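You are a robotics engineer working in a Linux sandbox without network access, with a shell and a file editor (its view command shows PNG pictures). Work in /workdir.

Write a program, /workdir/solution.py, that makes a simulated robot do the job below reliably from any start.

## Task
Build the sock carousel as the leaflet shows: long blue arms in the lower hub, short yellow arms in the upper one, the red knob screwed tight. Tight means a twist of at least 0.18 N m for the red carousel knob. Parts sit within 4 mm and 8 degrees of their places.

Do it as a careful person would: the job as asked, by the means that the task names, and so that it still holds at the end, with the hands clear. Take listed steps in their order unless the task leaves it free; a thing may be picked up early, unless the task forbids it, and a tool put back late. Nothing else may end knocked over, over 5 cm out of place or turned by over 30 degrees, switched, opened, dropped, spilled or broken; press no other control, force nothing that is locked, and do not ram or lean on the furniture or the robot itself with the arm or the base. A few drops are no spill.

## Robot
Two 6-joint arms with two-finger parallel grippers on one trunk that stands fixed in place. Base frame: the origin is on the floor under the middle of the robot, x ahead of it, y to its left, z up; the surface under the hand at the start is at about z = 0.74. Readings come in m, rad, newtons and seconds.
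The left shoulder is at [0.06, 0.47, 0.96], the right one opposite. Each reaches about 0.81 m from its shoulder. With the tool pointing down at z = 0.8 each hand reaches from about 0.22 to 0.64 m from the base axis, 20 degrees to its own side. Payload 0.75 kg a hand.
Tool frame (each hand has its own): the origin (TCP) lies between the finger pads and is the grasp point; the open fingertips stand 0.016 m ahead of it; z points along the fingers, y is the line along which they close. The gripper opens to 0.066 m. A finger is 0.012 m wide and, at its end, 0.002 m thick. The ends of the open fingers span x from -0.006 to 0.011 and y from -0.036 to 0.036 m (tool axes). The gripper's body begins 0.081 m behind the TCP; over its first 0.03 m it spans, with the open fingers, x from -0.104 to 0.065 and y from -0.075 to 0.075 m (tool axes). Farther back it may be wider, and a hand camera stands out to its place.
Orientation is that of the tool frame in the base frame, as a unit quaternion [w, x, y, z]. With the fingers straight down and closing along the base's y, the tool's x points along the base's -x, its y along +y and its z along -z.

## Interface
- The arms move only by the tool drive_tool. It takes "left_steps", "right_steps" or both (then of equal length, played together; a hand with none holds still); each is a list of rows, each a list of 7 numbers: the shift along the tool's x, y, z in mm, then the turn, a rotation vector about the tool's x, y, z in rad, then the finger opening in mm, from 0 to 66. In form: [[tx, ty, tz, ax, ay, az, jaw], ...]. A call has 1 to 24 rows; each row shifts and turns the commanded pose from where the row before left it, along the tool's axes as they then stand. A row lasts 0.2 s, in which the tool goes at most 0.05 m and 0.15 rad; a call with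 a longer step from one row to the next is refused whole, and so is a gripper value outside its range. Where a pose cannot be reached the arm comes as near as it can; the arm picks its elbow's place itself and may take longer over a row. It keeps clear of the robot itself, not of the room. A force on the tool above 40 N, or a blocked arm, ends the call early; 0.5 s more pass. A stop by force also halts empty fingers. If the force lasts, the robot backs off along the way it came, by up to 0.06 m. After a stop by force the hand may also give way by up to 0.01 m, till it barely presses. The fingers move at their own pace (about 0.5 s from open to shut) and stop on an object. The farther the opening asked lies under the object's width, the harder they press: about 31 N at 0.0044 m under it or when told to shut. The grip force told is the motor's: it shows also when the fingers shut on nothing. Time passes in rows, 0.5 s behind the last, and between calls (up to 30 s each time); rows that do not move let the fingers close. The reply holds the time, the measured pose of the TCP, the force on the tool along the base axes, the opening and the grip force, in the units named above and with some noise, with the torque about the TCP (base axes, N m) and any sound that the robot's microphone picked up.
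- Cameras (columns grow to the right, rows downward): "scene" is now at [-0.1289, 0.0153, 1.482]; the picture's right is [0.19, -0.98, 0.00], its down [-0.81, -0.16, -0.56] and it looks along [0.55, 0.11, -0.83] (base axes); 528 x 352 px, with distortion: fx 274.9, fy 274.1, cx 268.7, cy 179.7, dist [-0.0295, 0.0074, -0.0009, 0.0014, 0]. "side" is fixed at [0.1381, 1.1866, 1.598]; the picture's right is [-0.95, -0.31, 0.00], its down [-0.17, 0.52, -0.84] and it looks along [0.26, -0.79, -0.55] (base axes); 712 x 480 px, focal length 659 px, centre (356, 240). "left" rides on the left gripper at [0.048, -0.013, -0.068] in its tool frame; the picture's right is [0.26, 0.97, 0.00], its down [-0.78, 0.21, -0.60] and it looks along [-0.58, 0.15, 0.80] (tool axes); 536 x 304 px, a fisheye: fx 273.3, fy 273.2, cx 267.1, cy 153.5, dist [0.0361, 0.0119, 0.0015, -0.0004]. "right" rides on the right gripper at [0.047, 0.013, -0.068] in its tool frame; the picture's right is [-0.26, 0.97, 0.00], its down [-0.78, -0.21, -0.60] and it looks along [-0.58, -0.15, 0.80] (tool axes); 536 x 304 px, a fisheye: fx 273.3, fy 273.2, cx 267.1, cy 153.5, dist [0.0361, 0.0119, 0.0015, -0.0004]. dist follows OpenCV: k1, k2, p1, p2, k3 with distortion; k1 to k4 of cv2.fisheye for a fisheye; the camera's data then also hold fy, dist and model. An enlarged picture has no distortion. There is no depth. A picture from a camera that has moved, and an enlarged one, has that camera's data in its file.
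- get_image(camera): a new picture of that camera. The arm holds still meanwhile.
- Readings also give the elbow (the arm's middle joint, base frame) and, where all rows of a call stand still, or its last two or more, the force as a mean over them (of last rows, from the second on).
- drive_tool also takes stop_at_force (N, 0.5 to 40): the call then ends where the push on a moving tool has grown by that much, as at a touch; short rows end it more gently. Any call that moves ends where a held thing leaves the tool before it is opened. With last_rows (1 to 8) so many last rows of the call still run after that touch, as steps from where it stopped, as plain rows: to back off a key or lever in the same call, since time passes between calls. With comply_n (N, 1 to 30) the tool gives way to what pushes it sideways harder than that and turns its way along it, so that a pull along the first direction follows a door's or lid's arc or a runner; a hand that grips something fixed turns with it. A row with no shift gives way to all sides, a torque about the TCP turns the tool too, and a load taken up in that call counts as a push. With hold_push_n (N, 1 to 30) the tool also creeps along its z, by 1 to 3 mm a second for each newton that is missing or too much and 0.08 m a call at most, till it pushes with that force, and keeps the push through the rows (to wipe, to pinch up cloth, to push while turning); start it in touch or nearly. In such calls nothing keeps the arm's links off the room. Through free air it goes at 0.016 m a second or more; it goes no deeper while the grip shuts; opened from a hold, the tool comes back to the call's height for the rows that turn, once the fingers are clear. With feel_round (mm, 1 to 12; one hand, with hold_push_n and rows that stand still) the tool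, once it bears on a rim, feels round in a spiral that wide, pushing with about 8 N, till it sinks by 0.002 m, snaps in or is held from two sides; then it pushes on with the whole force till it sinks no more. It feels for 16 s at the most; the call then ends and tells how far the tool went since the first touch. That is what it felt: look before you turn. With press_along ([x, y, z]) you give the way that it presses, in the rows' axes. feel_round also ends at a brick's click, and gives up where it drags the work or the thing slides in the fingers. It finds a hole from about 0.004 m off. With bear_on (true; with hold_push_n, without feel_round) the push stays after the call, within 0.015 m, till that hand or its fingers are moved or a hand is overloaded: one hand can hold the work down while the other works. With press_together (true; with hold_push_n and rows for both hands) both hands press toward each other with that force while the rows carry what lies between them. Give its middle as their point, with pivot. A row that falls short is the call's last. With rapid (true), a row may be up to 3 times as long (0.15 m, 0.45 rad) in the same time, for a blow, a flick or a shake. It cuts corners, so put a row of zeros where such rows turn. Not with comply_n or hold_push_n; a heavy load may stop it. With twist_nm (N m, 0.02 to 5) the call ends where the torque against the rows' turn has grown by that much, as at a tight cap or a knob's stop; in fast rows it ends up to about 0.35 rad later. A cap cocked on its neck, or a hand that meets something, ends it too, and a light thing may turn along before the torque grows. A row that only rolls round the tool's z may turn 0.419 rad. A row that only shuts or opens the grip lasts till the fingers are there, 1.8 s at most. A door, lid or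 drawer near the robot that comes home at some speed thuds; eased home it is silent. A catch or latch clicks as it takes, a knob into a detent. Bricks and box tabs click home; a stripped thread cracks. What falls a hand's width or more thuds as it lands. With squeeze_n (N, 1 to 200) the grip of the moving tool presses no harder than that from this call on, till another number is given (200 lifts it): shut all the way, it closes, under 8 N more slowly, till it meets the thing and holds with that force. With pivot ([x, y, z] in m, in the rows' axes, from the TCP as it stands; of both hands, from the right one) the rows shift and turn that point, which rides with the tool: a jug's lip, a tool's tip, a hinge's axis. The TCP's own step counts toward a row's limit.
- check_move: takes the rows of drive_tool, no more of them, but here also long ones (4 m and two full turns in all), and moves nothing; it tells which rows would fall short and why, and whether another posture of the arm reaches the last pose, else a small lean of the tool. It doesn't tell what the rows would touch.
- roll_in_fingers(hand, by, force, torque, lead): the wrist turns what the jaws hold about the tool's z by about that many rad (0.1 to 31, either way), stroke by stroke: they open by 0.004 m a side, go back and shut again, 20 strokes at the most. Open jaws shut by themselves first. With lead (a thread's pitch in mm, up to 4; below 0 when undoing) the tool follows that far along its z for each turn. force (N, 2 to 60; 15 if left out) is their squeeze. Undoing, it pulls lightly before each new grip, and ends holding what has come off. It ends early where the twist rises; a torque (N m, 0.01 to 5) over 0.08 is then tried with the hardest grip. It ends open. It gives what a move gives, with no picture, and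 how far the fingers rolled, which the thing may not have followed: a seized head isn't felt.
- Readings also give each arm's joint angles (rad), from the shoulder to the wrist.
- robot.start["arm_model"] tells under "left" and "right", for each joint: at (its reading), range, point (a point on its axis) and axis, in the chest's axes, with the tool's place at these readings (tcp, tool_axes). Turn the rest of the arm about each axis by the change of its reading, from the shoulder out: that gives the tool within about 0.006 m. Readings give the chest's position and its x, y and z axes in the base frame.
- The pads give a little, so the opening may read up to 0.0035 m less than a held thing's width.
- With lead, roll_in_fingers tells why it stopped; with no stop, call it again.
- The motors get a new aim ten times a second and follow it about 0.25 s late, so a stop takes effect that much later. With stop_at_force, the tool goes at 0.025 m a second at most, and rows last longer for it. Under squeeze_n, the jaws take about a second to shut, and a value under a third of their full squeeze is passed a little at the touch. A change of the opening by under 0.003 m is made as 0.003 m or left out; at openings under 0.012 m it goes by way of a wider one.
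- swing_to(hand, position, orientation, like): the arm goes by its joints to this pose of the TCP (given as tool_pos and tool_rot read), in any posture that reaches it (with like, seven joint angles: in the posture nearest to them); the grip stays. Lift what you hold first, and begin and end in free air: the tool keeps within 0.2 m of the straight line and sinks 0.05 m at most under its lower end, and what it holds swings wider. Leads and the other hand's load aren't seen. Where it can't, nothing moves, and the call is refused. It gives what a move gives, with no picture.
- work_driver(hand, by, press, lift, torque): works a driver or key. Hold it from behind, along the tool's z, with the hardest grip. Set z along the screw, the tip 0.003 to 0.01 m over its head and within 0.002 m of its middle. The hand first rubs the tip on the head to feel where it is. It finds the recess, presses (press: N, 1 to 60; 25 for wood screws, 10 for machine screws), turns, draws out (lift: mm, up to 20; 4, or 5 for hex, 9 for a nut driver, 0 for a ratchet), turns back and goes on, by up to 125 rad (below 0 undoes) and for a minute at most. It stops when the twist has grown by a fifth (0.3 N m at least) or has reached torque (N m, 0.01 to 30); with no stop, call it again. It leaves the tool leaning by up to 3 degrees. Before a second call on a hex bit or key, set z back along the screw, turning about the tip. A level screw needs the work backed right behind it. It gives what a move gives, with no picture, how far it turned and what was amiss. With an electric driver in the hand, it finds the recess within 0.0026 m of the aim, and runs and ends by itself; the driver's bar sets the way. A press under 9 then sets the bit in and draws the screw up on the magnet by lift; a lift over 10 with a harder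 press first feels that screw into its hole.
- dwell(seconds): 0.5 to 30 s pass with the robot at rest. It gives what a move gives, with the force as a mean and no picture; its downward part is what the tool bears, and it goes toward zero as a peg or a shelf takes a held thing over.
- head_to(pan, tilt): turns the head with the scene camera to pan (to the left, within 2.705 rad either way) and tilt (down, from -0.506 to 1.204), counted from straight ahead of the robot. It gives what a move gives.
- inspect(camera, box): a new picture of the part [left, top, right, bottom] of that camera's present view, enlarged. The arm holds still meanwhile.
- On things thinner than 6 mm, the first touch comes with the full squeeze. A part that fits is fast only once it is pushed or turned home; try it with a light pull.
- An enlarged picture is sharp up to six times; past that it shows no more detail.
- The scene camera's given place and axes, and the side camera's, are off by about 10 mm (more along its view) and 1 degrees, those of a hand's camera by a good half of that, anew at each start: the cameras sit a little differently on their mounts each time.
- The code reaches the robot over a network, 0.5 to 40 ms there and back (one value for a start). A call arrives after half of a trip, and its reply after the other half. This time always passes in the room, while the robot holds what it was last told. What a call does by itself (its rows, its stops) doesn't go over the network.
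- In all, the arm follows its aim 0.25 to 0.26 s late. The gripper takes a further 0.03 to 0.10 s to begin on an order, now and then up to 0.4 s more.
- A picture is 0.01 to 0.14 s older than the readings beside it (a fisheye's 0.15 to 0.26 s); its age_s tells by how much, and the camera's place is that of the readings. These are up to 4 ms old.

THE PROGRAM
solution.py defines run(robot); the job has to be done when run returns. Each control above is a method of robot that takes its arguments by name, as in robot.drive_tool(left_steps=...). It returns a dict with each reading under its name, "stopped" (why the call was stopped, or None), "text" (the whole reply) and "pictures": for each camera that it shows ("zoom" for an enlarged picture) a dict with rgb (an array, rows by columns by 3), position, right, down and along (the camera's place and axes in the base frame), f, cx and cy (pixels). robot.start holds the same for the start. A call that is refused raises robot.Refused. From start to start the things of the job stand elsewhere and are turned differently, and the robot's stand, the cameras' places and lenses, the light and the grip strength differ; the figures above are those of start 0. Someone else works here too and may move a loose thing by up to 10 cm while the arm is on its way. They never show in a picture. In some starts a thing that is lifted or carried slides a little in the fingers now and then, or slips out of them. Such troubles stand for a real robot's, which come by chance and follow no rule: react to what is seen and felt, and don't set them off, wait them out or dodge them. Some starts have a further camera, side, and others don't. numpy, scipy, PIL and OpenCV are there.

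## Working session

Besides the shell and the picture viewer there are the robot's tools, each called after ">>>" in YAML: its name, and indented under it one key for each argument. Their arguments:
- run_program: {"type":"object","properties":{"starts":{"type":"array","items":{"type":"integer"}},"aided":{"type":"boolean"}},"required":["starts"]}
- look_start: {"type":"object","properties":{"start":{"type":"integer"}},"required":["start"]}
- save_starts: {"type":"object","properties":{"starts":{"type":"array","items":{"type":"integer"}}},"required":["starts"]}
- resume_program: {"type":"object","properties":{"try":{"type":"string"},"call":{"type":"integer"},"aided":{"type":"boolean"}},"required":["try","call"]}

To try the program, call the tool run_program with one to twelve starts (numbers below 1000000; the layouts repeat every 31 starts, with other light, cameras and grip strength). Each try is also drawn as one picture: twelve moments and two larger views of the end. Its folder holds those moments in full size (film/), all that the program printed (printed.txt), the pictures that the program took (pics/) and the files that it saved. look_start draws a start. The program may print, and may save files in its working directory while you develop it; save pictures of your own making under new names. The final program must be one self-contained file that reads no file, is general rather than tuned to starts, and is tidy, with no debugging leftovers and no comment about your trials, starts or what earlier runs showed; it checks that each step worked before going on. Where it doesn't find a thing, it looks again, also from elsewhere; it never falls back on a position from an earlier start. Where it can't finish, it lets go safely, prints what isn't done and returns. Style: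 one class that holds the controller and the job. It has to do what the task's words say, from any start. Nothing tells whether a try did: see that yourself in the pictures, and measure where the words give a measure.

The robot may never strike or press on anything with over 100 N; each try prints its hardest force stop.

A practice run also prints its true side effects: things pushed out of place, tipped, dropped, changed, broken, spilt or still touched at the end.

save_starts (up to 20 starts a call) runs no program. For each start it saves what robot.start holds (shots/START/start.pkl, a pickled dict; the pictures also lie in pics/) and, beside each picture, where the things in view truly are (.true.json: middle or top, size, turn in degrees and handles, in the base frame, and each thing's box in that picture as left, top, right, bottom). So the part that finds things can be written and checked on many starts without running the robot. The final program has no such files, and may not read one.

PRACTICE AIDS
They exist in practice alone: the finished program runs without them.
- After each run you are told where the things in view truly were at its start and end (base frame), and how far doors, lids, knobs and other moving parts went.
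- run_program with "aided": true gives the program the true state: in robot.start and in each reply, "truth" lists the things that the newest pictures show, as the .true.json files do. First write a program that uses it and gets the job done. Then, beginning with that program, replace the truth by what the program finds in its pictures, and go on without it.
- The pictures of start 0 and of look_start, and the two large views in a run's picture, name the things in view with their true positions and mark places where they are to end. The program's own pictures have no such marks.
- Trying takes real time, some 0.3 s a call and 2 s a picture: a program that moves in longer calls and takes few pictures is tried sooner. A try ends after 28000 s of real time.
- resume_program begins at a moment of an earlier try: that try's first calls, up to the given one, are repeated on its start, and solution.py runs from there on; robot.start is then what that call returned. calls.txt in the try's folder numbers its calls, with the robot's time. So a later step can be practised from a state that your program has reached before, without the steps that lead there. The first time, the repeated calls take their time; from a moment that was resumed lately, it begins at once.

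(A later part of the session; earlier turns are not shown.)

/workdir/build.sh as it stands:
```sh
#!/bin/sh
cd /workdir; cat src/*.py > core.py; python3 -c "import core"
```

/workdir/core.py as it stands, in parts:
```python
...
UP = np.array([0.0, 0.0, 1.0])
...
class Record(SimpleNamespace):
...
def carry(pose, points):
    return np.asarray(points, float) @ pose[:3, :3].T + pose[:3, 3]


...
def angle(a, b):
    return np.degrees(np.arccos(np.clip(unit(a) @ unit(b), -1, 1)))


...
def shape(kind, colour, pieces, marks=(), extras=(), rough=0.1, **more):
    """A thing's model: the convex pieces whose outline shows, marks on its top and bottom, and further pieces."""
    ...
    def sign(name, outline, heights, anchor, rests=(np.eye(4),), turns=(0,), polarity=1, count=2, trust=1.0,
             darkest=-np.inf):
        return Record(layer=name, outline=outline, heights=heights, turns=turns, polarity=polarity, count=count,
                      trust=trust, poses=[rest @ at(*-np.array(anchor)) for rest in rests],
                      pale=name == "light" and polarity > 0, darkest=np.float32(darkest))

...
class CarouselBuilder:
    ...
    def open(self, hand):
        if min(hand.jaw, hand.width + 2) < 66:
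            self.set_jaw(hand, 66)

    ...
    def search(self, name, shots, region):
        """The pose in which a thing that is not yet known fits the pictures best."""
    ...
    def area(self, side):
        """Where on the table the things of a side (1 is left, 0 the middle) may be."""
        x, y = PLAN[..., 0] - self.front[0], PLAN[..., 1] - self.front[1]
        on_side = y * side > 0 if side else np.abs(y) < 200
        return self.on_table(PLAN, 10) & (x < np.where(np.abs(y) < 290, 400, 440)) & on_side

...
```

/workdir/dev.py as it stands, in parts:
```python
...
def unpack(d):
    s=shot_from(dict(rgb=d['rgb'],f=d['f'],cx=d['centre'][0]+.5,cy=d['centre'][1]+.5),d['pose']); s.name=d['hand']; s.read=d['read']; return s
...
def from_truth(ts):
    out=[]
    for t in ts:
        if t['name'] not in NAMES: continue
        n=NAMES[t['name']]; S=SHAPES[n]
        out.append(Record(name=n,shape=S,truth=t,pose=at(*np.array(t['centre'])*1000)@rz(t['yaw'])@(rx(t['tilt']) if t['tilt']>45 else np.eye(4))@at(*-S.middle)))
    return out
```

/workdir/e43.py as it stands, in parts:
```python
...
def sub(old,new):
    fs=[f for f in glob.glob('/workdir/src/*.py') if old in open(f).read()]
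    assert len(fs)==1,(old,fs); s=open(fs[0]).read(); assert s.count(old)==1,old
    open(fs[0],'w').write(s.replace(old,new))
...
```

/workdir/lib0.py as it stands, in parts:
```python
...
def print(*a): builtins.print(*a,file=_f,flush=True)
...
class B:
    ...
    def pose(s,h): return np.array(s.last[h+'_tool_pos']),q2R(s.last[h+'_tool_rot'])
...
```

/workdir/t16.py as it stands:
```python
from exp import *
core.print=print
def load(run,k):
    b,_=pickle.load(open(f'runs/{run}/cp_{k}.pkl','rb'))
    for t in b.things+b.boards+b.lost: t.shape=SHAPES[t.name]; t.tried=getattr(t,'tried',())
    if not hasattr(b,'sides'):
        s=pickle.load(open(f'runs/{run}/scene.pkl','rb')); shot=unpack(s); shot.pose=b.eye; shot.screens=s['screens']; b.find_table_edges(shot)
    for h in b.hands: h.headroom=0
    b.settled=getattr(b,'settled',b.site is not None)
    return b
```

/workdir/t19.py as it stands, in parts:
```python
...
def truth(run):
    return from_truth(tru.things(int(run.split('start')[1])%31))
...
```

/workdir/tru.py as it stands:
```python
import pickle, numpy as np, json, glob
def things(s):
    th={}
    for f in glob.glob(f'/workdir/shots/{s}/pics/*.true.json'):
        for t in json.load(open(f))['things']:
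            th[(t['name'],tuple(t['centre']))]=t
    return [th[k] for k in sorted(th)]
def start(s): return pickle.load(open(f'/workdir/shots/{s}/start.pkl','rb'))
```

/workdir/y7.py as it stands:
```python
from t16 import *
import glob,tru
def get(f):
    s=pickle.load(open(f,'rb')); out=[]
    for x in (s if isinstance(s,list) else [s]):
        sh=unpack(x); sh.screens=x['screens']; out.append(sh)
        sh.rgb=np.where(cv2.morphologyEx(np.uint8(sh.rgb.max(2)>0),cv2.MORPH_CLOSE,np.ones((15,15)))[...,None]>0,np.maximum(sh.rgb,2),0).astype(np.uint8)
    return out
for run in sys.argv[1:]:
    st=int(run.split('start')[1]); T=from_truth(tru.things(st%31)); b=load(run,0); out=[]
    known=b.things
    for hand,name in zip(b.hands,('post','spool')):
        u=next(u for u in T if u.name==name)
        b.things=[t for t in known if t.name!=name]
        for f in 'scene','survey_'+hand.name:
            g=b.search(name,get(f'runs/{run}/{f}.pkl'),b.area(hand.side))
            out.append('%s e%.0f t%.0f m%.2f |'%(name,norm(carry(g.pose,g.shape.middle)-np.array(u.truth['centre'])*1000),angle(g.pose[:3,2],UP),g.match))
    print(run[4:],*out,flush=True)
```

```bash
cd /workdir; cat > y9.py <<'E'
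from t16 import *
import tru
run='029_start81'; b=load(run,0); T=from_truth(tru.things(81%31)); u=next(u for u in T if u.name=='spool'); c=np.array(u.truth['centre'])*1000
fn=[k.__dict__['search'] for k in type(b).__mro__ if 'search' in k.__dict__][-1]; G=fn.__globals__; m0=G['merit']; b0=G['blobs']
def m1(t,*a):
    r=m0(t,*a); print('   ',carry(t.pose,t.shape.middle).round(),'t%.0f m%.2f merit %.0f'%(angle(t.pose[:3,2],UP),t.match,r)); return r
def b1(shots,masks,sign,*a):
    r=b0(shots,masks,sign,*a); print(len(shots),sign.layer,sign.darkest,[p[:3,3].round().astype(int).tolist() for p in r]); return r
G['merit']=m1; G['blobs']=b1
print(c)
shots=[]
for x in pickle.load(open(f'runs/{run}/survey_right.pkl','rb')):
    sh=unpack(x); sh.screens=x['screens']; shots.append(sh)
    if sys.argv[1]=='c': sh.rgb=np.where(cv2.morphologyEx(np.uint8(sh.rgb.max(2)>0),cv2.MORPH_CLOSE,np.ones((15,15)))[...,None]>0,np.maximum(sh.rgb,2),0).astype(np.uint8)
b.things=[t for t in b.things if t.name!='spool']
b.search('spool',shots,b.area(-1))
E
python y9.py c | head -70
```

```text
[ 403. -157.  768.]
3 white -0.3 [[748, -118, 796], [730, -382, 796], [552, -110, 804]]
    [ 758. -115.  764.] t0 m0.25 merit -59
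    [ 758. -116.  765.] t3 m0.31 merit -46
    [ 721. -373.  763.] t0 m0.01 merit -239
    [ 720. -375.  764.] t1 m0.01 merit -239
    [ 561. -117.  772.] t0 m0.24 merit -146
    [ 561. -116.  771.] t4 m0.25 merit -138
3 white -inf [[578, -202, 796], [372, -486, 804], [568, -238, 804]]
    [ 579. -212.  769.] t0 m-0.12 merit -306
    [ 578. -211.  770.] t3 m-0.09 merit -288
    [ 363. -494.  771.] t0 m0.25 merit -15
    [ 363. -495.  772.] t0 m0.21 merit -18
    [ 577. -244.  772.] t0 m-0.23 merit -361
    [ 577. -244.  772.] t1 m-0.27 merit -383
3 light -inf [[642, -242, 764], [644, -182, 764]]
    [ 636. -235.  761.] t110 m0.14 merit -235
    [ 636. -235.  763.] t111 m0.14 merit -225
    [ 633. -253.  758.] t180 m-0.00 merit -308
    [ 633. -253.  759.] t179 m-0.10 merit -324
    [ 633. -238.  758.] t111 m0.01 merit -271
    [ 633. -237.  760.] t113 m0.17 merit -233
    [ 638. -232.  758.] t110 m0.10 merit -261
    [ 638. -232.  759.] t110 m0.04 merit -262
    [ 638. -190.  759.] t110 m0.43 merit -118
    [ 638. -191.  758.] t111 m0.50 merit -110
    [ 635. -187.  758.] t110 m0.11 merit -221
    [ 637. -186.  757.] t117 m0.29 merit -200
    [ 635. -177.  757.] t110 m0.16 merit -214
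    [ 635. -177.  759.] t110 m0.16 merit -220
    [ 651. -183.  757.] t110 m0.74 merit 21
    [ 652. -182.  758.] t112 m0.73 merit 19
```

```bash
cd /workdir; cat > e52.py <<'E'
from e43 import sub
sub('''                if best.match > 0.7:
                    break
            if best.match > 0.7:
                break
''','''                sure = best.match > 0.7 and best.merit > 80
                if sure:
                    break
            if sure:
                break
''')
E
python e52.py; ./build.sh; sed -i "s/m%.2f |'%(name,/m%.2f M%.0f |'%(name,/; s/UP),g.match))/UP),g.match,g.merit))/" y7.py
python y7.py 029_start81 028_start76 030_start84 029_start85 034_start106 028_start63 > o1.txt 2>&1 & python y7.py 029_start83 029_start87 030_start80 030_start89 030_start91 027_start75 >o2.txt 2>&1; wait; cat o1.txt o2.txt
```

```text
start81 post e28 t0 m0.71 M17 | post e8 t1 m0.85 M192 | spool e8 t0 m0.93 M52 | spool e5 t1 m0.86 M162 |
start76 post e193 t90 m0.64 M17 | post e12 t0 m0.96 M306 | spool e34 t1 m0.93 M60 | spool e9 t0 m0.92 M236 |
start84 post e99 t6 m0.66 M14 | post e4 t0 m0.96 M224 | spool e17 t1 m0.97 M58 | spool e5 t1 m0.92 M264 |
start85 post e60 t3 m0.80 M34 | post e14 t0 m0.93 M287 | spool e23 t3 m0.94 M67 | spool e5 t0 m0.88 M247 |
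start106 post e30 t3 m0.81 M34 | post e11 t4 m0.79 M35 | spool e28 t0 m0.92 M54 | spool e11 t1 m0.89 M258 |
start63 post e67 t3 m0.62 M16 | post e6 t0 m0.92 M309 | spool e21 t2 m0.96 M76 | spool e4 t0 m0.87 M275 |
start83 post e7 t0 m0.94 M43 | post e5 t0 m0.93 M255 | spool e7 t1 m0.95 M55 | spool e5 t1 m0.66 M114 |
start87 post e371 t0 m0.60 M11 | post e6 t0 m0.80 M153 | spool e34 t0 m0.96 M73 | spool e4 t0 m0.89 M238 |
start80 post e18 t90 m0.93 M36 | post e12 t89 m0.86 M185 | spool e14 t0 m0.98 M55 | spool e6 t1 m0.92 M183 |
start89 post e13 t0 m0.97 M59 | post e9 t1 m0.95 M277 | spool e12 t0 m0.94 M72 | spool e59 t0 m0.92 M311 |
start91 post e47 t90 m0.73 M27 | post e19 t1 m0.90 M238 | spool e11 t114 m0.77 M33 | spool e12 t0 m0.93 M192 |
start75 post e3 t3 m0.85 M39 | post e252 t90 m0.80 M60 | spool e5 t2 m0.92 M54 | spool e10 t0 m0.91 M294 |
```

```bash
cd /workdir; cat > e53.py <<'E'
from e43 import sub
sub('''best.match > 0.7 and best.merit > 80''','''best.match > 0.7 and (best.pose[2, 2] > 0.9 or best.merit > 80)''')
E
python e53.py; ./build.sh
python y7.py 029_start81 028_start76 030_start84  034_start106 > o1.txt 2>&1 & python y7.py 030_start80 030_start89 030_start91 027_start75 >o2.txt 2>&1; wait; cat o1.txt o2.txt; awk 'length>120' core.py; python -m pyflakes core.py; python - <<'E'
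import re
s=open('core.py').read()
for name in ['lying_on','uncover','fetch','add_round']:
    m=re.search(r'    def '+name+r'\(.*?(?=\n    def |\n    # ---|\nclass |\ndef )',s,re.S)
    print(m.group(0) if m else 'NO '+name)
E
```

```text
start81 post e28 t0 m0.71 M17 | post e8 t1 m0.85 M192 | spool e8 t0 m0.93 M52 | spool e5 t1 m0.86 M162 |
start76 post e193 t90 m0.64 M17 | post e12 t0 m0.96 M306 | spool e34 t1 m0.93 M60 | spool e9 t0 m0.92 M236 |
start84 post e99 t6 m0.66 M14 | post e4 t0 m0.96 M224 | spool e17 t1 m0.97 M58 | spool e5 t1 m0.92 M264 |
start106 post e30 t3 m0.81 M34 | post e11 t4 m0.79 M35 | spool e28 t0 m0.92 M54 | spool e11 t1 m0.89 M258 |
start80 post e18 t90 m0.93 M36 | post e12 t89 m0.86 M185 | spool e14 t0 m0.98 M55 | spool e6 t1 m0.92 M183 |
start89 post e13 t0 m0.97 M59 | post e9 t1 m0.95 M277 | spool e12 t0 m0.94 M72 | spool e59 t0 m0.92 M311 |
start91 post e47 t90 m0.73 M27 | post e19 t1 m0.90 M238 | spool e11 t114 m0.77 M33 | spool e12 t0 m0.93 M192 |
start75 post e3 t3 m0.85 M39 | post e29 t3 m0.89 M45 | spool e5 t2 m0.92 M54 | spool e10 t0 m0.91 M294 |
    def lying_on(self, part, near=4):
        """The loose parts that lie over a part, or come so near to it."""
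        own, found = carry(part.pose, part.shape.points), []
        tree = cKDTree(own[:, :2])
        for other in self.things:
            if other is not part and not other.fitted:
                points = carry(other.pose, other.shape.points)
                apart, nearest = tree.query(points[:, :2])
                if (apart < near).any() and np.mean((points[:, 2] - own[nearest, 2])[apart < near]) > 0:
                    found.append(other)
        return found

    def uncover(self, thing):
        """Takes away what lies on a round part and would ride along on it."""
        for other in self.lying_on(thing, 2) if thing.shape.kind != "arm" else ():
            self.examine_or_miss(other)
            if other in self.lying_on(thing, 2) and self.plan_take(other):
                self.move_aside(other)
                self.examine_or_miss(thing)

    def fetch(self, thing, later, first=lambda plan: None):
        """Picks a loose part up, after what its plan needs first; gives the hand that then holds it as later suits."""
        for _ in range(2):
            self.examine_or_miss(thing)
            self.uncover(thing)
            plan = self.plan_fetch(thing, later)
            if plan and (plan.room > 4 or plan.grasp.family not in thing.tried):
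                first(plan)
                self.pick_up(thing, plan)
                if plan.last is not plan.hand:
                    self.hand_over(plan.hand, plan.last, later)
                return plan.last
            self.move_aside(thing)
        raise RuntimeError("the %s cannot be taken the right way" % thing.name)

    def add_round(self, name):
        """Slides a round part down the rod to its seat."""
        part = self.thing(name)
        if part.fitted:
            return
        hand = self.onto_rod(part, [7, 7] if name == "cover" else [7, 7, 7])
        depth = part.pose[2, 3] - part.task.place()[2, 3] - part.task.way.fall - 5
        if depth > 30:
            self.park(self.other(hand))
        count = max(int(depth / 16), 0) + 1
        if self.sink(hand, np.zeros(3), [depth / count] * count):
            self.sink(hand, np.zeros(3), [5], False)
        self.leave_in_place(hand)
python3.13: No module named pyflakes
```

```bash
cd /workdir; cp core.py solution.py; mkdir -p old/src_035; cp src/*.py old/src_035/; python - <<'E'
import ast,re,builtins
s=open('solution.py').read(); t=ast.parse(s)
cls=[n for n in t.body if isinstance(n,ast.ClassDef)]
print([c.name for c in cls])
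meths={f.name for c in cls for f in c.body if isinstance(f,ast.FunctionDef)}
attrs={n.attr for n in ast.walk(t) if isinstance(n,ast.Attribute) and isinstance(n.value,ast.Name) and n.value.id=='self' and isinstance(n.ctx,ast.Store)}
used={n.attr for n in ast.walk(t) if isinstance(n,ast.Attribute) and isinstance(n.value,ast.Name) and n.value.id=='self' and isinstance(n.ctx,ast.Load)}
print('undefined',used-meths-attrs,'unused',meths-used)
import solution
E
grep -n "def examine_or_miss" -A12 solution.py; grep -n "def move_aside" -A22 solution.py; grep -n "def plan_take" -A8 solution.py
```

```text
['Record', 'CarouselBuilder']
undefined set() unused {'__init__', 'build'}
1912:    def examine_or_miss(self, thing):
1913-        if not self.examine(thing):
1914-            self.miss(thing, "is not where it was")
1915-
1916-    def meeting(self, giver, taker, later, margin=10):
1917-        """The posture in which a hand best offers its part to the other one, with a margin between them if it can."""
1918-        thing, options = giver.held, []
1919-        wanted = self.takeovers(giver.grip, giver.width, self.wanted(taker, thing, later), margin)
1920-        wanted = list(itertools.islice(wanted, 10))
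1921-        places = block(self.front[0] + np.array([70, 140]), (-150, -60, 60, 170), (930, 1040, 1120))
1922-        for place, bearing, lean, roll in itertools.product(places, (-15, 20, 55, 90), (35, 65, 95), range(0, 360, 30)):
1923-            tool = at(*place) @ rz(-bearing * giver.side) @ ry(180 - lean) @ rz(roll)
1924-            q = inverse(giver, tool, 10)
1900:    def move_aside(self, thing):
1901-        """Takes a part in any way and sets it on a free spot; if it lies under the arms, it turns these away first."""
1902-        plan, middle = self.plan_take(thing), carry(thing.pose, thing.shape.middle)
1903-        for hub in self.stack():
1904-            if plan is None and hub.arms and norm((middle - hub.pose[:3, 3])[:2]) < 250:
1905-                self.find_turn(self.left, hub)
1906-                turn = wrap(heading(middle - hub.pose[:3, 3]) + 36 - heading(hub.pose[:3, 0]), 72)
1907-                if abs(turn) > 6:
1908-                    self.turn_hub(hub, turn)
1909-                plan = self.plan_take(thing)
1910-        self.put_down(self.pick_up(thing, plan))
1911-
1912-    def examine_or_miss(self, thing):
1913-        if not self.examine(thing):
1914-            self.miss(thing, "is not where it was")
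1915-
1916-    def meeting(self, giver, taker, later, margin=10):
1917-        """The posture in which a hand best offers its part to the other one, with a margin between them if it can."""
1918-        thing, options = giver.held, []
1919-        wanted = self.takeovers(giver.grip, giver.width, self.wanted(taker, thing, later), margin)
1920-        wanted = list(itertools.islice(wanted, 10))
1921-        places = block(self.front[0] + np.array([70, 140]), (-150, -60, 60, 170), (930, 1040, 1120))
1922-        for place, bearing, lean, roll in itertools.product(places, (-15, 20, 55, 90), (35, 65, 95), range(0, 360, 30)):
1831:    def plan_take(self, thing, later=lambda hand, grasp: 0):
1832-        """How the nearer hand, or else the other one, takes a thing; None if neither can."""
1833-        points = carry(thing.pose, thing.shape.points)
1834-        self.sag = np.clip(self.sag + (points[:, 2] - self.floor(points)).min(), -5, 0)
1835-        return next(filter(None, (self.choose_grasp(hand, thing, later) for hand in self.nearest_first(thing))), None)
1836-
1837-    def plan_fetch(self, thing, later):
1838-        """Which hand takes a thing and how, and which one has it in the end and how; None if there is no way."""
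1839-        plan = self.plan_take(thing, later)
```

>>> run_program:
  starts: [109,110,111,112,114,115,116]

```text
start 109: the program ran to its end; ended at 2093 s after 1601 calls; force stops 0; side effects: none; picture: runs/035_start109/film.png
truly, at the start (base frame, m): carousel foot middle [0.466, 0.02, 0.859], turned -102.0 degrees; blue hub middle [0.457, 0.415, 0.76], turned -2.0 degrees; long blue peg arm middle [0.524, 0.498, 0.764], turned -177.0 degrees; long blue peg arm middle [0.618, 0.415, 0.768], turned 0.0 degrees; long blue peg arm middle [0.59, 0.471, 0.768], turned -1.0 degrees; long blue peg arm middle [0.618, 0.335, 0.768], turned 0.0 degrees; long blue peg arm middle [0.451, 0.243, 0.763], turned -85.0 degrees; yellow hub middle [0.485, -0.235, 0.76], turned -90.0 degrees; short yellow peg arm middle [0.416, -0.146, 0.749], turned -83.0 degrees; short yellow peg arm middle [0.601, -0.195, 0.768], turned 0.0 degrees; short yellow peg arm middle [0.601, -0.235, 0.768], turned 0.0 degrees; short yellow peg arm middle [0.601, -0.275, 0.768], turned 0.0 degrees; short yellow peg arm middle [0.591, -0.349, 0.764], turned -117.0 degrees; white carousel post middle [0.389, 0.282, 0.777], turned -128.0 degrees; white flanged spool middle [0.485, -0.147, 0.776], turned -90.0 degrees; teal hub cover middle [0.439, -0.318, 0.761], turned -80.0 degrees
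truly, at the end (base frame, m): carousel foot middle [0.44, 0.114, 0.859], turned -109.0 degrees; blue hub middle [0.439, 0.114, 0.847], turned -90.0 degrees; long blue peg arm middle [0.394, 0.176, 0.851], turned 126.0 degrees; long blue peg arm middle [0.484, 0.177, 0.85], turned 54.0 degrees; long blue peg arm middle [0.367, 0.09, 0.853], turned -162.0 degrees; long blue peg arm middle [0.513, 0.092, 0.851], turned -18.0 degrees; long blue peg arm middle [0.439, 0.038, 0.853], turned -90.0 degrees; yellow hub middle [0.439, 0.114, 0.927], turned -16.0 degrees; short yellow peg arm middle [0.403, 0.162, 0.932], turned 128.0 degrees; short yellow peg arm middle [0.383, 0.095, 0.933], turned -160.0 degrees; short yellow peg arm middle [0.473, 0.164, 0.932], turned 56.0 degrees; short yellow peg arm middle [0.496, 0.097, 0.932], turned -16.0 degrees; short yellow peg arm middle [0.441, 0.055, 0.933], turned -88.0 degrees; white carousel post middle [0.44, 0.114, 0.798], turned -89.0 degrees; white flanged spool middle [0.439, 0.114, 0.887], turned -8.0 degrees; teal hub cover middle [0.439, 0.114, 0.952], turned -11.0 degrees
Setback: the post was missed.
Setback: the blue arm does not go in.

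start 110: the program ran to its end; ended at 2056 s after 1592 calls; force stops 0; side effects: none; picture: runs/035_start110/film.png
truly, at the start (base frame, m): carousel foot middle [0.531, 0.019, 0.859], turned 117.0 degrees; blue hub middle [0.522, 0.471, 0.76], turned -93.0 degrees; long blue peg arm middle [0.392, 0.263, 0.756], turned 120.0 degrees; long blue peg arm middle [0.432, 0.458, 0.759], turned 110.0 degrees; long blue peg arm middle [0.625, 0.353, 0.768], turned -6.0 degrees; long blue peg arm middle [0.621, 0.314, 0.768], turned -6.0 degrees; long blue peg arm middle [0.596, 0.227, 0.751], turned 152.0 degrees; yellow hub middle [0.47, -0.231, 0.76], turned 15.0 degrees; short yellow peg arm middle [0.601, -0.155, 0.768], turned 0.0 degrees; short yellow peg arm middle [0.601, -0.195, 0.768], turned 0.0 degrees; short yellow peg arm middle [0.601, -0.235, 0.768], turned 0.0 degrees; short yellow peg arm middle [0.601, -0.275, 0.768], turned 0.0 degrees; short yellow peg arm middle [0.543, -0.381, 0.75], turned 94.0 degrees; white carousel post middle [0.456, 0.354, 0.785], turned -5.0 degrees; white flanged spool middle [0.431, -0.148, 0.776], turned 69.0 degrees; teal hub cover middle [0.458, -0.342, 0.761], turned -68.0 degrees
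truly, at the end (base frame, m): carousel foot middle [0.433, 0.113, 0.859], turned 120.0 degrees; blue hub middle [0.433, 0.112, 0.847], turned 143.0 degrees; long blue peg arm middle [0.372, 0.159, 0.853], turned 143.0 degrees; long blue peg arm middle [0.509, 0.111, 0.851], turned -1.0 degrees; long blue peg arm middle [0.457, 0.185, 0.853], turned 71.0 degrees; long blue peg arm middle [0.37, 0.069, 0.851], turned -145.0 degrees; long blue peg arm middle [0.456, 0.039, 0.85], turned -73.0 degrees; yellow hub middle [0.433, 0.113, 0.927], turned -4.0 degrees; short yellow peg arm middle [0.387, 0.152, 0.933], turned 140.0 degrees; short yellow peg arm middle [0.455, 0.169, 0.933], turned 69.0 degrees; short yellow peg arm middle [0.493, 0.109, 0.932], turned -3.0 degrees; short yellow peg arm middle [0.383, 0.081, 0.932], turned -148.0 degrees; short yellow peg arm middle [0.448, 0.056, 0.931], turned -76.0 degrees; white carousel post middle [0.433, 0.113, 0.798], turned -39.0 degrees; white flanged spool middle [0.433, 0.113, 0.887], turned 87.0 degrees; teal hub cover middle [0.433, 0.113, 0.952], turned 7.0 degrees
Setback: a straight move is out of reach.

start 111: the program ran to its end; ended at 1822 s after 1360 calls; force stops 0; side effects: none; picture: runs/035_start111/film.png
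truly, at the start (base frame, m): carousel foot middle [0.569, 0.043, 0.859], turned -101.0 degrees; blue hub middle [0.434, 0.37, 0.76], turned 6.0 degrees; long blue peg arm middle [0.601, 0.454, 0.767], turned -24.0 degrees; long blue peg arm middle [0.606, 0.394, 0.768], turned 9.0 degrees; long blue peg arm middle [0.613, 0.354, 0.768], turned 9.0 degrees; long blue peg arm middle [0.619, 0.315, 0.768], turned 9.0 degrees; long blue peg arm middle [0.625, 0.275, 0.768], turned 9.0 degrees; yellow hub middle [0.485, -0.235, 0.76], turned -90.0 degrees; short yellow peg arm middle [0.403, -0.316, 0.756], turned -81.0 degrees; short yellow peg arm middle [0.601, -0.195, 0.768], turned 0.0 degrees; short yellow peg arm middle [0.601, -0.235, 0.768], turned 0.0 degrees; short yellow peg arm middle [0.601, -0.275, 0.768], turned 0.0 degrees; short yellow peg arm middle [0.601, -0.315, 0.768], turned 0.0 degrees; white carousel post middle [0.451, 0.506, 0.751], turned 9.0 degrees; white flanged spool middle [0.492, -0.115, 0.776], turned -96.0 degrees; teal hub cover middle [0.485, -0.324, 0.761], turned -90.0 degrees
truly, at the end (base frame, m): carousel foot middle [0.44, 0.115, 0.859], turned -104.0 degrees; blue hub middle [0.439, 0.116, 0.847], turned -73.0 degrees; long blue peg arm middle [0.378, 0.162, 0.851], turned 143.0 degrees; long blue peg arm middle [0.464, 0.188, 0.85], turned 71.0 degrees; long blue peg arm middle [0.377, 0.071, 0.853], turned -145.0 degrees; long blue peg arm middle [0.516, 0.115, 0.851], turned -1.0 degrees; long blue peg arm middle [0.462, 0.042, 0.853], turned -73.0 degrees; yellow hub middle [0.439, 0.116, 0.927], turned -145.0 degrees; short yellow peg arm middle [0.392, 0.152, 0.932], turned 143.0 degrees; short yellow peg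 arm middle [0.499, 0.115, 0.932], turned -1.0 degrees; short yellow peg arm middle [0.459, 0.172, 0.932], turned 71.0 degrees; short yellow peg arm middle [0.458, 0.059, 0.933], turned -73.0 degrees; short yellow peg arm middle [0.39, 0.081, 0.933], turned -145.0 degrees; white carousel post middle [0.44, 0.115, 0.798], turned -63.0 degrees; white flanged spool middle [0.439, 0.115, 0.887], turned -55.0 degrees; teal hub cover middle [0.439, 0.115, 0.952], turned -34.0 degrees

start 112: the program ran to its end; ended at 1821 s after 1392 calls; force stops 0; side effects: none; picture: runs/035_start112/film.png
truly, at the start (base frame, m): carousel foot middle [0.536, 0.03, 0.859], turned 70.0 degrees; blue hub middle [0.415, 0.386, 0.757], turned 67.0 degrees; long blue peg arm middle [0.688, 0.491, 0.763], turned 70.0 degrees; long blue peg arm middle [0.589, 0.352, 0.768], turned 0.0 degrees; long blue peg arm middle [0.449, 0.519, 0.759], turned 77.0 degrees; long blue peg arm middle [0.624, 0.329, 0.768], turned -1.0 degrees; long blue peg arm middle [0.579, 0.257, 0.764], turned -52.0 degrees; yellow hub middle [0.495, -0.229, 0.76], turned -94.0 degrees; short yellow peg arm middle [0.62, -0.117, 0.764], turned 29.0 degrees; short yellow peg arm middle [0.614, -0.197, 0.768], turned -4.0 degrees; short yellow peg arm middle [0.611, -0.237, 0.768], turned -4.0 degrees; short yellow peg arm middle [0.609, -0.277, 0.768], turned -4.0 degrees; short yellow peg arm middle [0.524, -0.379, 0.749], turned 98.0 degrees; white carousel post middle [0.74, 0.514, 0.777], turned 92.0 degrees; white flanged spool middle [0.403, -0.157, 0.768], turned 115.0 degrees; teal hub cover middle [0.422, -0.31, 0.753], turned 174.0 degrees
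truly, at the end (base frame, m): carousel foot middle [0.439, 0.111, 0.859], turned 71.0 degrees; blue hub middle [0.439, 0.111, 0.848], turned 155.0 degrees; long blue peg arm middle [0.515, 0.125, 0.852], turned 11.0 degrees; long blue peg arm middle [0.387, 0.055, 0.851], turned -133.0 degrees; long blue peg arm middle [0.45, 0.187, 0.853], turned 83.0 degrees; long blue peg arm middle [0.477, 0.044, 0.851], turned -61.0 degrees; long blue peg arm middle [0.37, 0.144, 0.852], turned 155.0 degrees; yellow hub middle [0.439, 0.112, 0.928], turned -133.0 degrees; short yellow peg arm middle [0.447, 0.171, 0.933], turned 83.0 degrees; short yellow peg arm middle [0.398, 0.068, 0.932], turned -133.0 degrees; short yellow peg arm middle [0.498, 0.123, 0.933], turned 11.0 degrees; short yellow peg arm middle [0.385, 0.137, 0.933], turned 155.0 degrees; short yellow peg arm middle [0.468, 0.06, 0.932], turned -61.0 degrees; white carousel post middle [0.439, 0.111, 0.798], turned 72.0 degrees; white flanged spool middle [0.44, 0.111, 0.888], turned 131.0 degrees; teal hub cover middle [0.439, 0.112, 0.952], turned -169.0 degrees
Setback: the yellow arm cannot be taken over.

start 114: the program ran to its end; ended at 2000 s after 1599 calls; force stops 1, the hardest at 40 N; side effects: none; picture: runs/035_start114/film.png
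truly, at the start (base frame, m): carousel foot middle [0.483, 0.033, 0.859], turned -13.0 degrees; blue hub middle [0.487, 0.376, 0.76], turned -109.0 degrees; long blue peg arm middle [0.467, 0.292, 0.764], turned -163.0 degrees; long blue peg arm middle [0.608, 0.379, 0.752], turned -89.0 degrees; long blue peg arm middle [0.618, 0.275, 0.768], turned 0.0 degrees; long blue peg arm middle [0.618, 0.235, 0.768], turned 0.0 degrees; long blue peg arm middle [0.615, 0.181, 0.768], turned 1.0 degrees; yellow hub middle [0.435, -0.327, 0.76], turned -30.0 degrees; short yellow peg arm middle [0.582, -0.172, 0.749], turned -75.0 degrees; short yellow peg arm middle [0.601, -0.295, 0.768], turned 0.0 degrees; short yellow peg arm middle [0.601, -0.335, 0.768], turned 0.0 degrees; short yellow peg arm middle [0.601, -0.375, 0.768], turned 0.0 degrees; short yellow peg arm middle [0.562, -0.454, 0.764], turned -153.0 degrees; white carousel post middle [0.388, 0.217, 0.777], turned 42.0 degrees; white flanged spool middle [0.443, -0.238, 0.776], turned 90.0 degrees; teal hub cover middle [0.468, -0.428, 0.761], turned -84.0 degrees
truly, at the end (base frame, m): carousel foot middle [0.433, -0.095, 0.859], turned -19.0 degrees; blue hub middle [0.433, -0.095, 0.847], turned 63.0 degrees; long blue peg arm middle [0.509, -0.107, 0.853], turned -9.0 degrees; long blue peg arm middle [0.445, -0.171, 0.853], turned -81.0 degrees; long blue peg arm middle [0.365, -0.13, 0.851], turned -153.0 degrees; long blue peg arm middle [0.468, -0.027, 0.852], turned 63.0 degrees; long blue peg arm middle [0.379, -0.041, 0.85], turned 135.0 degrees; yellow hub middle [0.433, -0.096, 0.927], turned -153.0 degrees; short yellow peg arm middle [0.459, -0.042, 0.932], turned 63.0 degrees; short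 yellow peg arm middle [0.492, -0.105, 0.933], turned -9.0 degrees; short yellow peg arm middle [0.379, -0.123, 0.932], turned -153.0 degrees; short yellow peg arm middle [0.39, -0.054, 0.932], turned 135.0 degrees; short yellow peg arm middle [0.442, -0.155, 0.933], turned -81.0 degrees; white carousel post middle [0.433, -0.095, 0.798], turned 23.0 degrees; white flanged spool middle [0.433, -0.095, 0.887], turned 51.0 degrees; teal hub cover middle [0.433, -0.096, 0.952], turned 14.0 degrees
Setback: stopped (left hand): the force on the tool passed its limit at 40 N (the readings are from after the stop); the commanded pose is now the measured one.
Setback: the blue arm does not go in.

start 115: the program ran to its end; ended at 893 s after 690 calls; force stops 0; side effects: sa long is still touched; picture: runs/035_start115/film.png
truly, at the start (base frame, m): carousel foot middle [0.561, -0.075, 0.859], turned 110.0 degrees; blue hub middle [0.626, 0.415, 0.752], turned -92.0 degrees; long blue peg arm middle [0.611, 0.337, 0.768], turned -5.0 degrees; long blue peg arm middle [0.482, 0.421, 0.744], turned 161.0 degrees; long blue peg arm middle [0.41, 0.294, 0.756], turned -92.0 degrees; long blue peg arm middle [0.601, 0.217, 0.768], turned -5.0 degrees; long blue peg arm middle [0.462, 0.153, 0.764], turned 2.0 degrees; yellow hub middle [0.437, -0.337, 0.76], turned -67.0 degrees; short yellow peg arm middle [0.518, -0.26, 0.752], turned 46.0 degrees; short yellow peg arm middle [0.601, -0.295, 0.768], turned 0.0 degrees; short yellow peg arm middle [0.601, -0.335, 0.768], turned 0.0 degrees; short yellow peg arm middle [0.601, -0.375, 0.768], turned 0.0 degrees; short yellow peg arm middle [0.61, -0.452, 0.764], turned -99.0 degrees; white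 carousel post middle [0.564, 0.38, 0.785], turned 176.0 degrees; white flanged spool middle [0.39, -0.232, 0.768], turned 132.0 degrees; teal hub cover middle [0.506, -0.436, 0.761], turned -172.0 degrees
truly, at the end (base frame, m): carousel foot middle [0.445, -0.122, 0.859], turned 109.0 degrees; blue hub middle [0.445, -0.121, 0.848], turned -139.0 degrees; long blue peg arm middle [0.393, -0.174, 0.863], turned -133.0 degrees; long blue peg arm middle [0.482, 0.421, 0.744], turned 161.0 degrees; long blue peg arm middle [0.521, -0.114, 0.852], turned 5.0 degrees; long blue peg arm middle [0.379, -0.081, 0.851], turned 149.0 degrees; long blue peg arm middle [0.462, -0.046, 0.849], turned 77.0 degrees; yellow hub middle [0.437, -0.337, 0.76], turned -67.0 degrees; short yellow peg arm middle [0.459, -0.397, 0.752], turned -150.0 degrees; short yellow peg arm middle [0.601, -0.295, 0.768], turned 0.0 degrees; short yellow peg arm middle [0.601, -0.335, 0.768], turned 0.0 degrees; short yellow peg arm middle [0.601, -0.375, 0.768], turned 0.0 degrees; short yellow peg arm middle [0.61, -0.452, 0.764], turned -99.0 degrees; white carousel post middle [0.445, -0.122, 0.798], turned 110.0 degrees; white flanged spool middle [0.461, -0.522, 0.768], turned 12.0 degrees; teal hub cover middle [0.508, -0.437, 0.761], turned -172.0 degrees
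Setback: a straight move is out of reach.
Setback: a straight move is out of reach.
Setback: a straight move is out of reach.
Setback: a straight move is out of reach.
Setback: a straight move is out of reach.
Setback: a straight move is out of reach.
Setback: a straight move is out of reach.
Setback: a straight move is out of reach.
Not done: arm 4 of the blue hub, arm 5 of the blue hub, the spool, the yellow hub, arm 1 of the yellow hub, arm 2 of the yellow hub, arm 3 of the yellow hub, arm 4 of the yellow hub, arm 5 of the yellow hub, the cover, setting the knob on the rod, lining the arms up, screwing the knob on, tightening the knob.
Setback: a straight move is out of reach.
Setback: a straight move is out of reach.
Setback: a straight move is out of reach.

start 116: the program ran to its end; ended at 1967 s after 1548 calls; force stops 0; side effects: none; picture: runs/035_start116/film.png
truly, at the start (base frame, m): carousel foot middle [0.532, 0.022, 0.859], turned 132.0 degrees; blue hub middle [0.544, 0.524, 0.757], turned -179.0 degrees; long blue peg arm middle [0.48, 0.423, 0.764], turned -108.0 degrees; long blue peg arm middle [0.417, 0.48, 0.756], turned 85.0 degrees; long blue peg arm middle [0.409, 0.341, 0.759], turned -63.0 degrees; long blue peg arm middle [0.606, 0.236, 0.762], turned 92.0 degrees; long blue peg arm middle [0.491, 0.261, 0.764], turned -179.0 degrees; yellow hub middle [0.491, -0.254, 0.76], turned -86.0 degrees; short yellow peg arm middle [0.531, -0.133, 0.752], turned 1.0 degrees; short yellow peg arm middle [0.604, -0.207, 0.768], turned 4.0 degrees; short yellow peg arm middle [0.607, -0.247, 0.768], turned 4.0 degrees; short yellow peg arm middle [0.422, -0.279, 0.756], turned 83.0 degrees; short yellow peg arm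 middle [0.611, -0.326, 0.768], turned 4.0 degrees; white carousel post middle [0.664, 0.496, 0.785], turned -76.0 degrees; white flanged spool middle [0.454, -0.173, 0.776], turned 33.0 degrees; teal hub cover middle [0.5, -0.325, 0.761], turned -174.0 degrees
truly, at the end (base frame, m): carousel foot middle [0.438, 0.126, 0.859], turned 125.0 degrees; blue hub middle [0.439, 0.126, 0.847], turned -158.0 degrees; long blue peg arm middle [0.479, 0.191, 0.852], turned 58.0 degrees; long blue peg arm middle [0.389, 0.184, 0.853], turned 130.0 degrees; long blue peg arm middle [0.368, 0.096, 0.852], turned -158.0 degrees; long blue peg arm middle [0.513, 0.107, 0.851], turned -14.0 degrees; long blue peg arm middle [0.444, 0.049, 0.851], turned -86.0 degrees; yellow hub middle [0.438, 0.126, 0.927], turned -157.0 degrees; short yellow peg arm middle [0.443, 0.067, 0.932], turned -85.0 degrees; short yellow peg arm middle [0.496, 0.113, 0.932], turned -13.0 degrees; short yellow peg arm middle [0.399, 0.172, 0.933], turned 131.0 degrees; short yellow peg arm middle [0.383, 0.103, 0.933], turned -157.0 degrees; short yellow peg arm middle [0.469, 0.177, 0.933], turned 59.0 degrees; white carousel post middle [0.438, 0.126, 0.798], turned -93.0 degrees; white flanged spool middle [0.439, 0.126, 0.887], turned 50.0 degrees; teal hub cover middle [0.439, 0.127, 0.952], turned -164.0 degrees
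Setback: the blue arm does not go in.
Setback: the blue arm does not go in.
Setback: no free way for the right hand.
```

```bash
cd /workdir; tail -25 runs/035_start115/calls.txt | cut -c1-260; cat src/40_motion.py | sed -n 1,313p
```

```text
661 875.5 s drive_tool
662 876.5 s drive_tool
663 877.4 s drive_tool
664 878.4 s dwell
665 878.4 s inspect
666 879.4 s swing_to
667 880.1 s swing_to
668 880.8 s swing_to
669 881.5 s swing_to
670 882.3 s swing_to
671 883.0 s swing_to
672 883.7 s swing_to
673 884.4 s swing_to
674 885.1 s swing_to
675 885.9 s swing_to
676 886.6 s swing_to
677 887.3 s swing_to
678 888.0 s swing_to
679 888.7 s swing_to
680 889.5 s swing_to
681 890.2 s swing_to
682 890.9 s swing_to
683 891.6 s swing_to
684 892.3 s swing_to
685 893.0 s swing_to


class CarouselBuilder:
    """Finds the parts, calibrates both arms on them, and builds the carousel."""

    def __init__(self, robot):
        self.robot, self.troubles = robot, (RuntimeError, ValueError, IndexError, cv2.error, robot.Refused)
        self.hands = self.left, self.right = [self.new_hand(name) for name in ("left", "right")]
        self.things, self.boards, self.sightings, self.lost = [], [], [], []
        self.front, self.eye, self.foot, self.site = np.array([300.0, 0, TABLE]), None, None, None
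        self.sides, self.settled = np.array([-580.0, 580]), False
        self.random, self.daring, self.sag = np.random.default_rng(0), 0, 0
        self.note(robot.start)

    def new_hand(self, name):
        """The record of an arm: its dimensions, its camera, what is learned about its joints, and what it holds."""
        start = self.robot.start
        hand = hand_from(start["arm_model"][name], np.array(start["chest position"]))
        hand.name, hand.side = name, np.sign(hand.shoulder[1])
        hand.mount = hand.nominal = inv(tool_reading(start, name)) @ camera_pose(start["pictures"][name])
        hand.offset, hand.band, hand.slack = np.zeros(6), np.zeros((2, 6)), np.zeros(6)
        hand.aim = hand.held = hand.grip = hand.grasp = hand.exit = None
        hand.jaw, hand.span, hand.headroom = 66.0, 0, 0
        return hand

    # ------------------------------------------------------------------------ moving

    def note(self, reply):
        """Takes over the readings of a reply."""
        self.reply, self.rested = reply, False
        for hand in self.hands:
            joints = hand.zero + hand.sign * np.degrees(reply[hand.name + "_joint angles"])[hand.moving]
            hand.read = joints + joint_step(hand, joints, gap(forward(hand, joints), tool_reading(reply, hand.name)), 2)
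            hand.width = reply[hand.name + "_width"] * 1000
            self.update(hand)

    def check(self, reply):
        """Takes over the reply to a move, and raises if the move was cut short or a part slipped out."""
        self.note(reply)
        for hand in self.hands:
            if hand.held and hand.width < hand.span - 4:
                thing, hand.held = hand.held, None
                self.miss(thing, "slipped out of the fingers")
        if reply["stopped"] or " short" in reply["text"] or " leant " in reply["text"]:
            raise RuntimeError(reply["stopped"] or "a move was hindered")

    def miss(self, thing, why):
        """Counts a thing as lost, so that it is looked for before the job goes on."""
        self.things.remove(thing)
        self.lost.append(thing)
        raise RuntimeError("the %s %s" % (thing.name, why))

    def update(self, hand):
        hand.q = hand.read + hand.offset
        hand.pose = forward(hand, hand.q)
        if hand.held:
            hand.held.pose = hand.pose @ hand.grip

    def rest(self):
        """Lets the arms settle once after a move, so that pictures agree with the readings."""
        if not self.rested:
            self.check(self.robot.dwell(seconds=0.5))
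            self.rested = True

    def lead(self, hand, q, way):
        """The command that brings the joints to q against sag and friction when they move the given ways."""
        low, high = friction_band(hand, q) + hand.band
        return q - hand.offset + (low + high) / 2 + way * (high - low) / 2

    def learn(self, hand, moved):
        """Learns the friction from where the joints that moved freely came to rest."""
        for joint in np.flatnonzero(np.abs(moved) > 0.05):
            way = np.sign(moved[joint])
            miss = np.clip((hand.aim - self.lead(hand, hand.q, way))[joint], -0.4, 0.4)
            hand.band[:, joint] += miss * np.array([0.3, 0.15])[::-int(way)]

    def swing(self, hand, q):
        """One move along a straight line in joint space."""
        way = np.clip((q - hand.q) / 0.3, -1, 1)
        aim = np.clip(self.lead(hand, q, way), hand.low, hand.high)
        pose, like = forward(hand, aim), np.zeros(7)
        like[hand.moving] = np.radians((aim - hand.zero) * hand.sign)
        self.check(self.robot.swing_to(
            hand=hand.name, position=(pose[:3, 3] / 1000).tolist(), like=like.tolist(),
            orientation=np.roll(Rotation.from_matrix(pose[:3, :3]).as_quat(), 1).tolist()))
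        hand.aim, hand.slack = aim, way * self.play(hand)

    def drive(self, hand, aims):
        """Plays commanded joint angles as rows."""
        rows, pose = [], forward(hand, hand.aim)
        for aim in aims:
            first, goal = pose, forward(hand, aim)
            step = gap(first, goal)
            count = int(max(norm(step[:3]) / 45, norm(step[3:]) / 0.14)) + 1
            for k in range(1, count + 1):
                following = between(first, goal, k / count)
                rows.append([*gap(pose, following).tolist(), float(hand.jaw)])
                pose = following
        for k in range(0, len(rows), 24):
            self.check(self.robot.drive_tool(**{hand.name + "_steps": rows[k:k + 24]}))
        hand.aim = aims[-1]

    def follow(self, hand, path, free=True):
        """Moves through joint angles, a row for each."""
        before = hand.q
        ways = np.clip(np.diff([before, *path], axis=0) * len(path) / 0.2, -1, 1)
        self.drive(hand, [self.lead(hand, q, way) for q, way in zip([before, *path], [ways[0], *ways])])
        hand.slack = ways[-1] * self.play(hand)
        if free:
            self.learn(hand, (hand.q - before) * (ways[-1] == np.sign(hand.q - before)))

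    def play(self, hand):
        """Half the width of the band in which each joint sticks."""
        low, high = friction_band(hand, hand.q) + hand.band
        return np.maximum(high - low, 0.1) / 2

    def excess(self, hand):
        """How much farther the command has run ahead of the hand than friction explains: the hand presses that way."""
        free = np.clip(hand.aim, self.lead(hand, hand.q, -1), self.lead(hand, hand.q, 1))
        return (forward(hand, hand.aim) - forward(hand, free))[:3, 3]

    def shift(self, hand, vector, pitch=4.0):
        """Shifts the command without turning it, which the arm follows more finely than a turn."""
        command, before = forward(hand, hand.aim), hand.q
        options = postures(hand, at(*vector) @ command)
        if not options:
            raise RuntimeError("a shift is out of reach")
        count = min(int(norm(vector) / pitch) + 1, 24)
        row = [*(command[:3, :3].T @ vector / count).tolist(), 0, 0, 0, float(hand.jaw)]
        self.check(self.robot.drive_tool(**{hand.name + "_steps": [row] * count}))
        aim = min(options, key=lambda option: np.abs(option - hand.aim).max())
        moved, play = hand.q - before, self.play(hand)
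        hand.slack = np.clip(hand.slack + aim - hand.aim - moved, -play, play)
        along = (np.abs(moved) > 0.08) & (moved * (aim - hand.aim) > 0)
        hand.slack[along], hand.aim = (np.sign(moved) * play)[along], aim

    def creep(self, hand, point, target, pitch=4.0):
        """Shifts the command so that a point of the tool's frame gets to a target, taking up the joints' play."""
        motion, play = jacobian(hand, hand.q), self.play(hand)
        effect = hand.pose[:3, :3] @ (adjoint(at(*point)) @ motion)[:3]
        rates = np.transpose([joint_step(hand, hand.q, np.r_[axis, 0, 0, 0]) for axis in hand.pose[:3, :3]])
        vector = error = target - carry(hand.pose, point)
        for _ in range(80):
            taken = hand.slack + rates @ vector
            vector = vector + 0.4 * (error - effect @ (taken - np.clip(taken, -play, play)))
        self.shift(hand, vector, pitch)
        return target - carry(hand.pose, point)

    def line(self, hand, q, goal, pitch):
        """Joint angles along the straight line from a posture to a tool pose, or None."""
        first, path = forward(hand, q), []
        step = gap(first, goal)
        count = int(max(norm(step[:3]), norm(step[3:]) * 150) / pitch) + 1
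        for k in range(1, count + 1):
            options = postures(hand, between(first, goal, k / count))
            q, last = min(options, key=lambda option: np.abs(option - q).max(), default=q + 360), q
            if np.abs(q - last).max() > 4 + pitch or (q < hand.low + 1).any() or (q > hand.high - 1).any():
                return None
            path.append(q)
        return path

    def glide(self, hand, goal, pitch=12, free=True):
        """Moves the tool straight to a pose, a pitch in mm for each row."""
        path = self.line(hand, hand.q, goal, pitch)
        if path is None:
            raise RuntimeError("a straight move is out of reach")
        self.follow(hand, path, free)

    def set_jaw(self, hand, opening, squeeze=200):
        hand.jaw = opening
        self.note(self.robot.drive_tool(**{hand.name + "_steps": [[0, 0, 0, 0, 0, 0, float(opening)]] * 2},
                                        squeeze_n=squeeze))

    def open(self, hand):
        if min(hand.jaw, hand.width + 2) < 66:
            self.set_jaw(hand, 66)

    # ------------------------------------------------------------------------ keeping clear

    def obstacles(self, hand, but=(), other=None):
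        """Points on all that a hand could meet, with the other hand in a posture or where it is."""
        clouds = [carry(thing.pose, thing.shape.points) for thing in self.things + self.boards
                  if thing is not hand.held and thing not in but]
        return np.vstack([*clouds, LEAFLET_ROOM + self.front, self.arm_points(self.other(hand), other)])

    def arm_points(self, hand, q=None):
        _, elbow, _, tool = links(hand, hand.q if q is None else q)
        return np.vstack([carry(tool, hand_points(opening(hand))), carry(elbow, FOREARM_POINTS)])

    def other(self, hand):
        return self.right if hand is self.left else self.left

    def floor(self, points):
        """The height of the table, a board or the robot's stand under points, less the sag of the thing to be taken."""
        level = np.where(points[:, 0] < STAND_FRONT, STAND_TOP, TABLE)
        for board in self.boards:
            over = (np.abs(carry(inv(board.pose), points)[:, :2]) < board.shape.half).all(1)
            level[over] = TABLE + BOARD_TOP
        return level + self.sag

    def clearance(self, hand, q, cloud, jaw, load=None, limit=60.0):
        """The least room that the arm, its hand and what it carries have in a posture."""
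        _, elbow, wrist, tool = links(hand, q)
        bodies = hand_bodies(jaw, load)
        room = room_round(bodies, carry(inv(tool), cloud), limit)
        corners = np.vstack([carry(tool @ pose, piece.corners) - pad * UP for pose, piece, pad in bodies]
                            + [wrist[:3, 3] - WRIST_RADIUS * UP])
        along = carry(inv(elbow), cloud)
        along[:, 2] -= np.clip(along[:, 2], 0, hand.fore)
        above = (corners[:, 2] - self.floor(corners)).min() - hand.headroom
        return min(room, above, norm(along, axis=1).min() - WRIST_RADIUS)

    def room(self, hand, q, cloud):
        """The clearance of a hand as it is, with what it holds."""
        load = hand.held and Record(shape=hand.held.shape, grip=hand.grip)
        return self.clearance(hand, q, cloud, opening(hand), load)

    def passable(self, hand, a, b, cloud, margin):
        """Whether the line in joint space keeps a margin, which may be less near its ends."""
        poses = [forward(hand, a + (b - a) * share) for share in np.linspace(0, 1, 5)]
        length = sum(norm(gap(p, q) * (1, 1, 1, 130, 130, 130)) for p, q in zip(poses, poses[1:])) + 1
        first, last, done = self.room(hand, a, cloud), self.room(hand, b, cloud), 8
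        while done < length:
            spare = self.room(hand, a + (b - a) * done / length, cloud) - min(
                margin, first - 3 + 0.15 * done, last - 3 + 0.15 * (length - done))
            if spare < 0:
                return False
            done += 10 + spare
        return last > 0

    def shifted(self, hand, q, shifts):
        """The postures next to one in which the tool is shifted, as far as there are any."""
        found = []
        for shift in shifts:
            options = postures(hand, at(*shift) @ forward(hand, q))
            options = [option for option in options if (option > hand.low + 3).all() and (option < hand.high - 3).all()]
            found += sorted(options, key=lambda option: np.abs(option - q).max())[:1]
        return found

    def ways_out(self, hand, q, cloud):
        """Postures above and behind one, and beside it where there is most room."""
        pose = forward(hand, q)
        home = unit((hand.shoulder - pose[:3, 3]) * (1, 1, 0))
        shifts = [rise * UP + back * home for rise, back in ((60, 0), (130, 30), (60, 90), (220, 90))]
        found = self.shifted(hand, q, [*shifts, 10 * UP - 70 * pose[:3, 2]])
        if self.room(hand, q, cloud) < 25:
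            aside = max(self.shifted(hand, q, ring(40, 15, 12)), default=q,
                        key=lambda via: self.room(hand, (q + via) / 2, cloud))
            found += [aside, *self.shifted(hand, aside, shifts[1:])]
        return found

    def route(self, hand, goal, margin=25, scatter=0):
        """Postures through which the hand gets to a goal in free air, or None."""
        cloud = self.obstacles(hand)
        if self.passable(hand, hand.q, goal, cloud, margin):
            return [goal]
        park = self.park_posture(hand)
        vias = [via for q in (hand.q, goal, (hand.q + goal) / 2) for via in self.ways_out(hand, q, cloud)]
        vias += [via for q in (hand.q, goal)
                 for via in self.shifted(hand, q, self.random.normal(15 * UP, 45, (scatter, 3)))]
        vias += [park, np.r_[park[:5], hand.q[5]], np.r_[park[:5], goal[5]]]
        nodes = [hand.q, goal, *(via for via in vias if self.room(hand, via, cloud) > margin)]
        pace = np.array([1, 1, 1, 0.5, 0.5, 0.3])
        costs = np.array([[np.abs((a - b) * pace).max() + 15 for b in nodes] for a in nodes])
        costs[0, 1], checked = np.inf, set()
        while True:
            lengths, previous = dijkstra(costs, indices=0, return_predecessors=True)
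            if np.isinf(lengths[1]):
                return None
            way = [1]
            while way[0]:
                way.insert(0, previous[way[0]])
            for i, j in zip(way, way[1:]):
                if (i, j) not in checked and not self.passable(hand, nodes[i], nodes[j], cloud, margin):
                    costs[i, j] = np.inf
                    break
                checked.add((i, j))
            else:
                return [nodes[i] for i in way[1:]]

    def travel(self, hand, goal, polite=True):
        """Goes to a posture through free air; the other hand makes way if it has to and is empty."""
        other = self.other(hand)
        polite = polite and not other.held and np.abs(other.q - self.park_posture(other)).max() > 5
        crowded = polite and self.room(hand, goal, self.arm_points(other)) < 24
        way = None if crowded else self.route(hand, goal)
        if way is None and polite:
            self.park(other)
        way = way or self.route(hand, goal) or self.route(hand, goal, 10) or self.route(hand, goal, 10, 20)
        if way is None:
            raise RuntimeError("no free way for the %s hand" % hand.name)
        for goal in way:
            self.leg(hand, goal)

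    def leg(self, hand, goal):
        """Follows a line in joint space, in halves where the robot would not take it in one swing."""
        places = np.array([forward(hand, q)[:3, 3] for q in np.linspace(hand.q, goal, 9)])
        bulge = norm(places - np.linspace(places[0], places[-1], 9), axis=1).max()
        if bulge < 130 and places[:, 2].min() > min(places[0, 2], places[-1, 2]) - 30:
            try:
                return self.swing(hand, goal)
            except self.robot.Refused:
                if np.abs(goal - hand.q).max() < 15:
                    raise
        self.leg(hand, (hand.q + goal) / 2)
        self.leg(hand, goal)

    def park_posture(self, hand):
        return inverse(hand, at(300, hand.shoulder[1] + 60 * hand.side, 1030) @ rz(15 * hand.side) @ ry(170))

    def park(self, hand):
        if np.abs(hand.q - self.park_posture(hand)).max() > 3:
            self.travel(hand, self.park_posture(hand), False)
```

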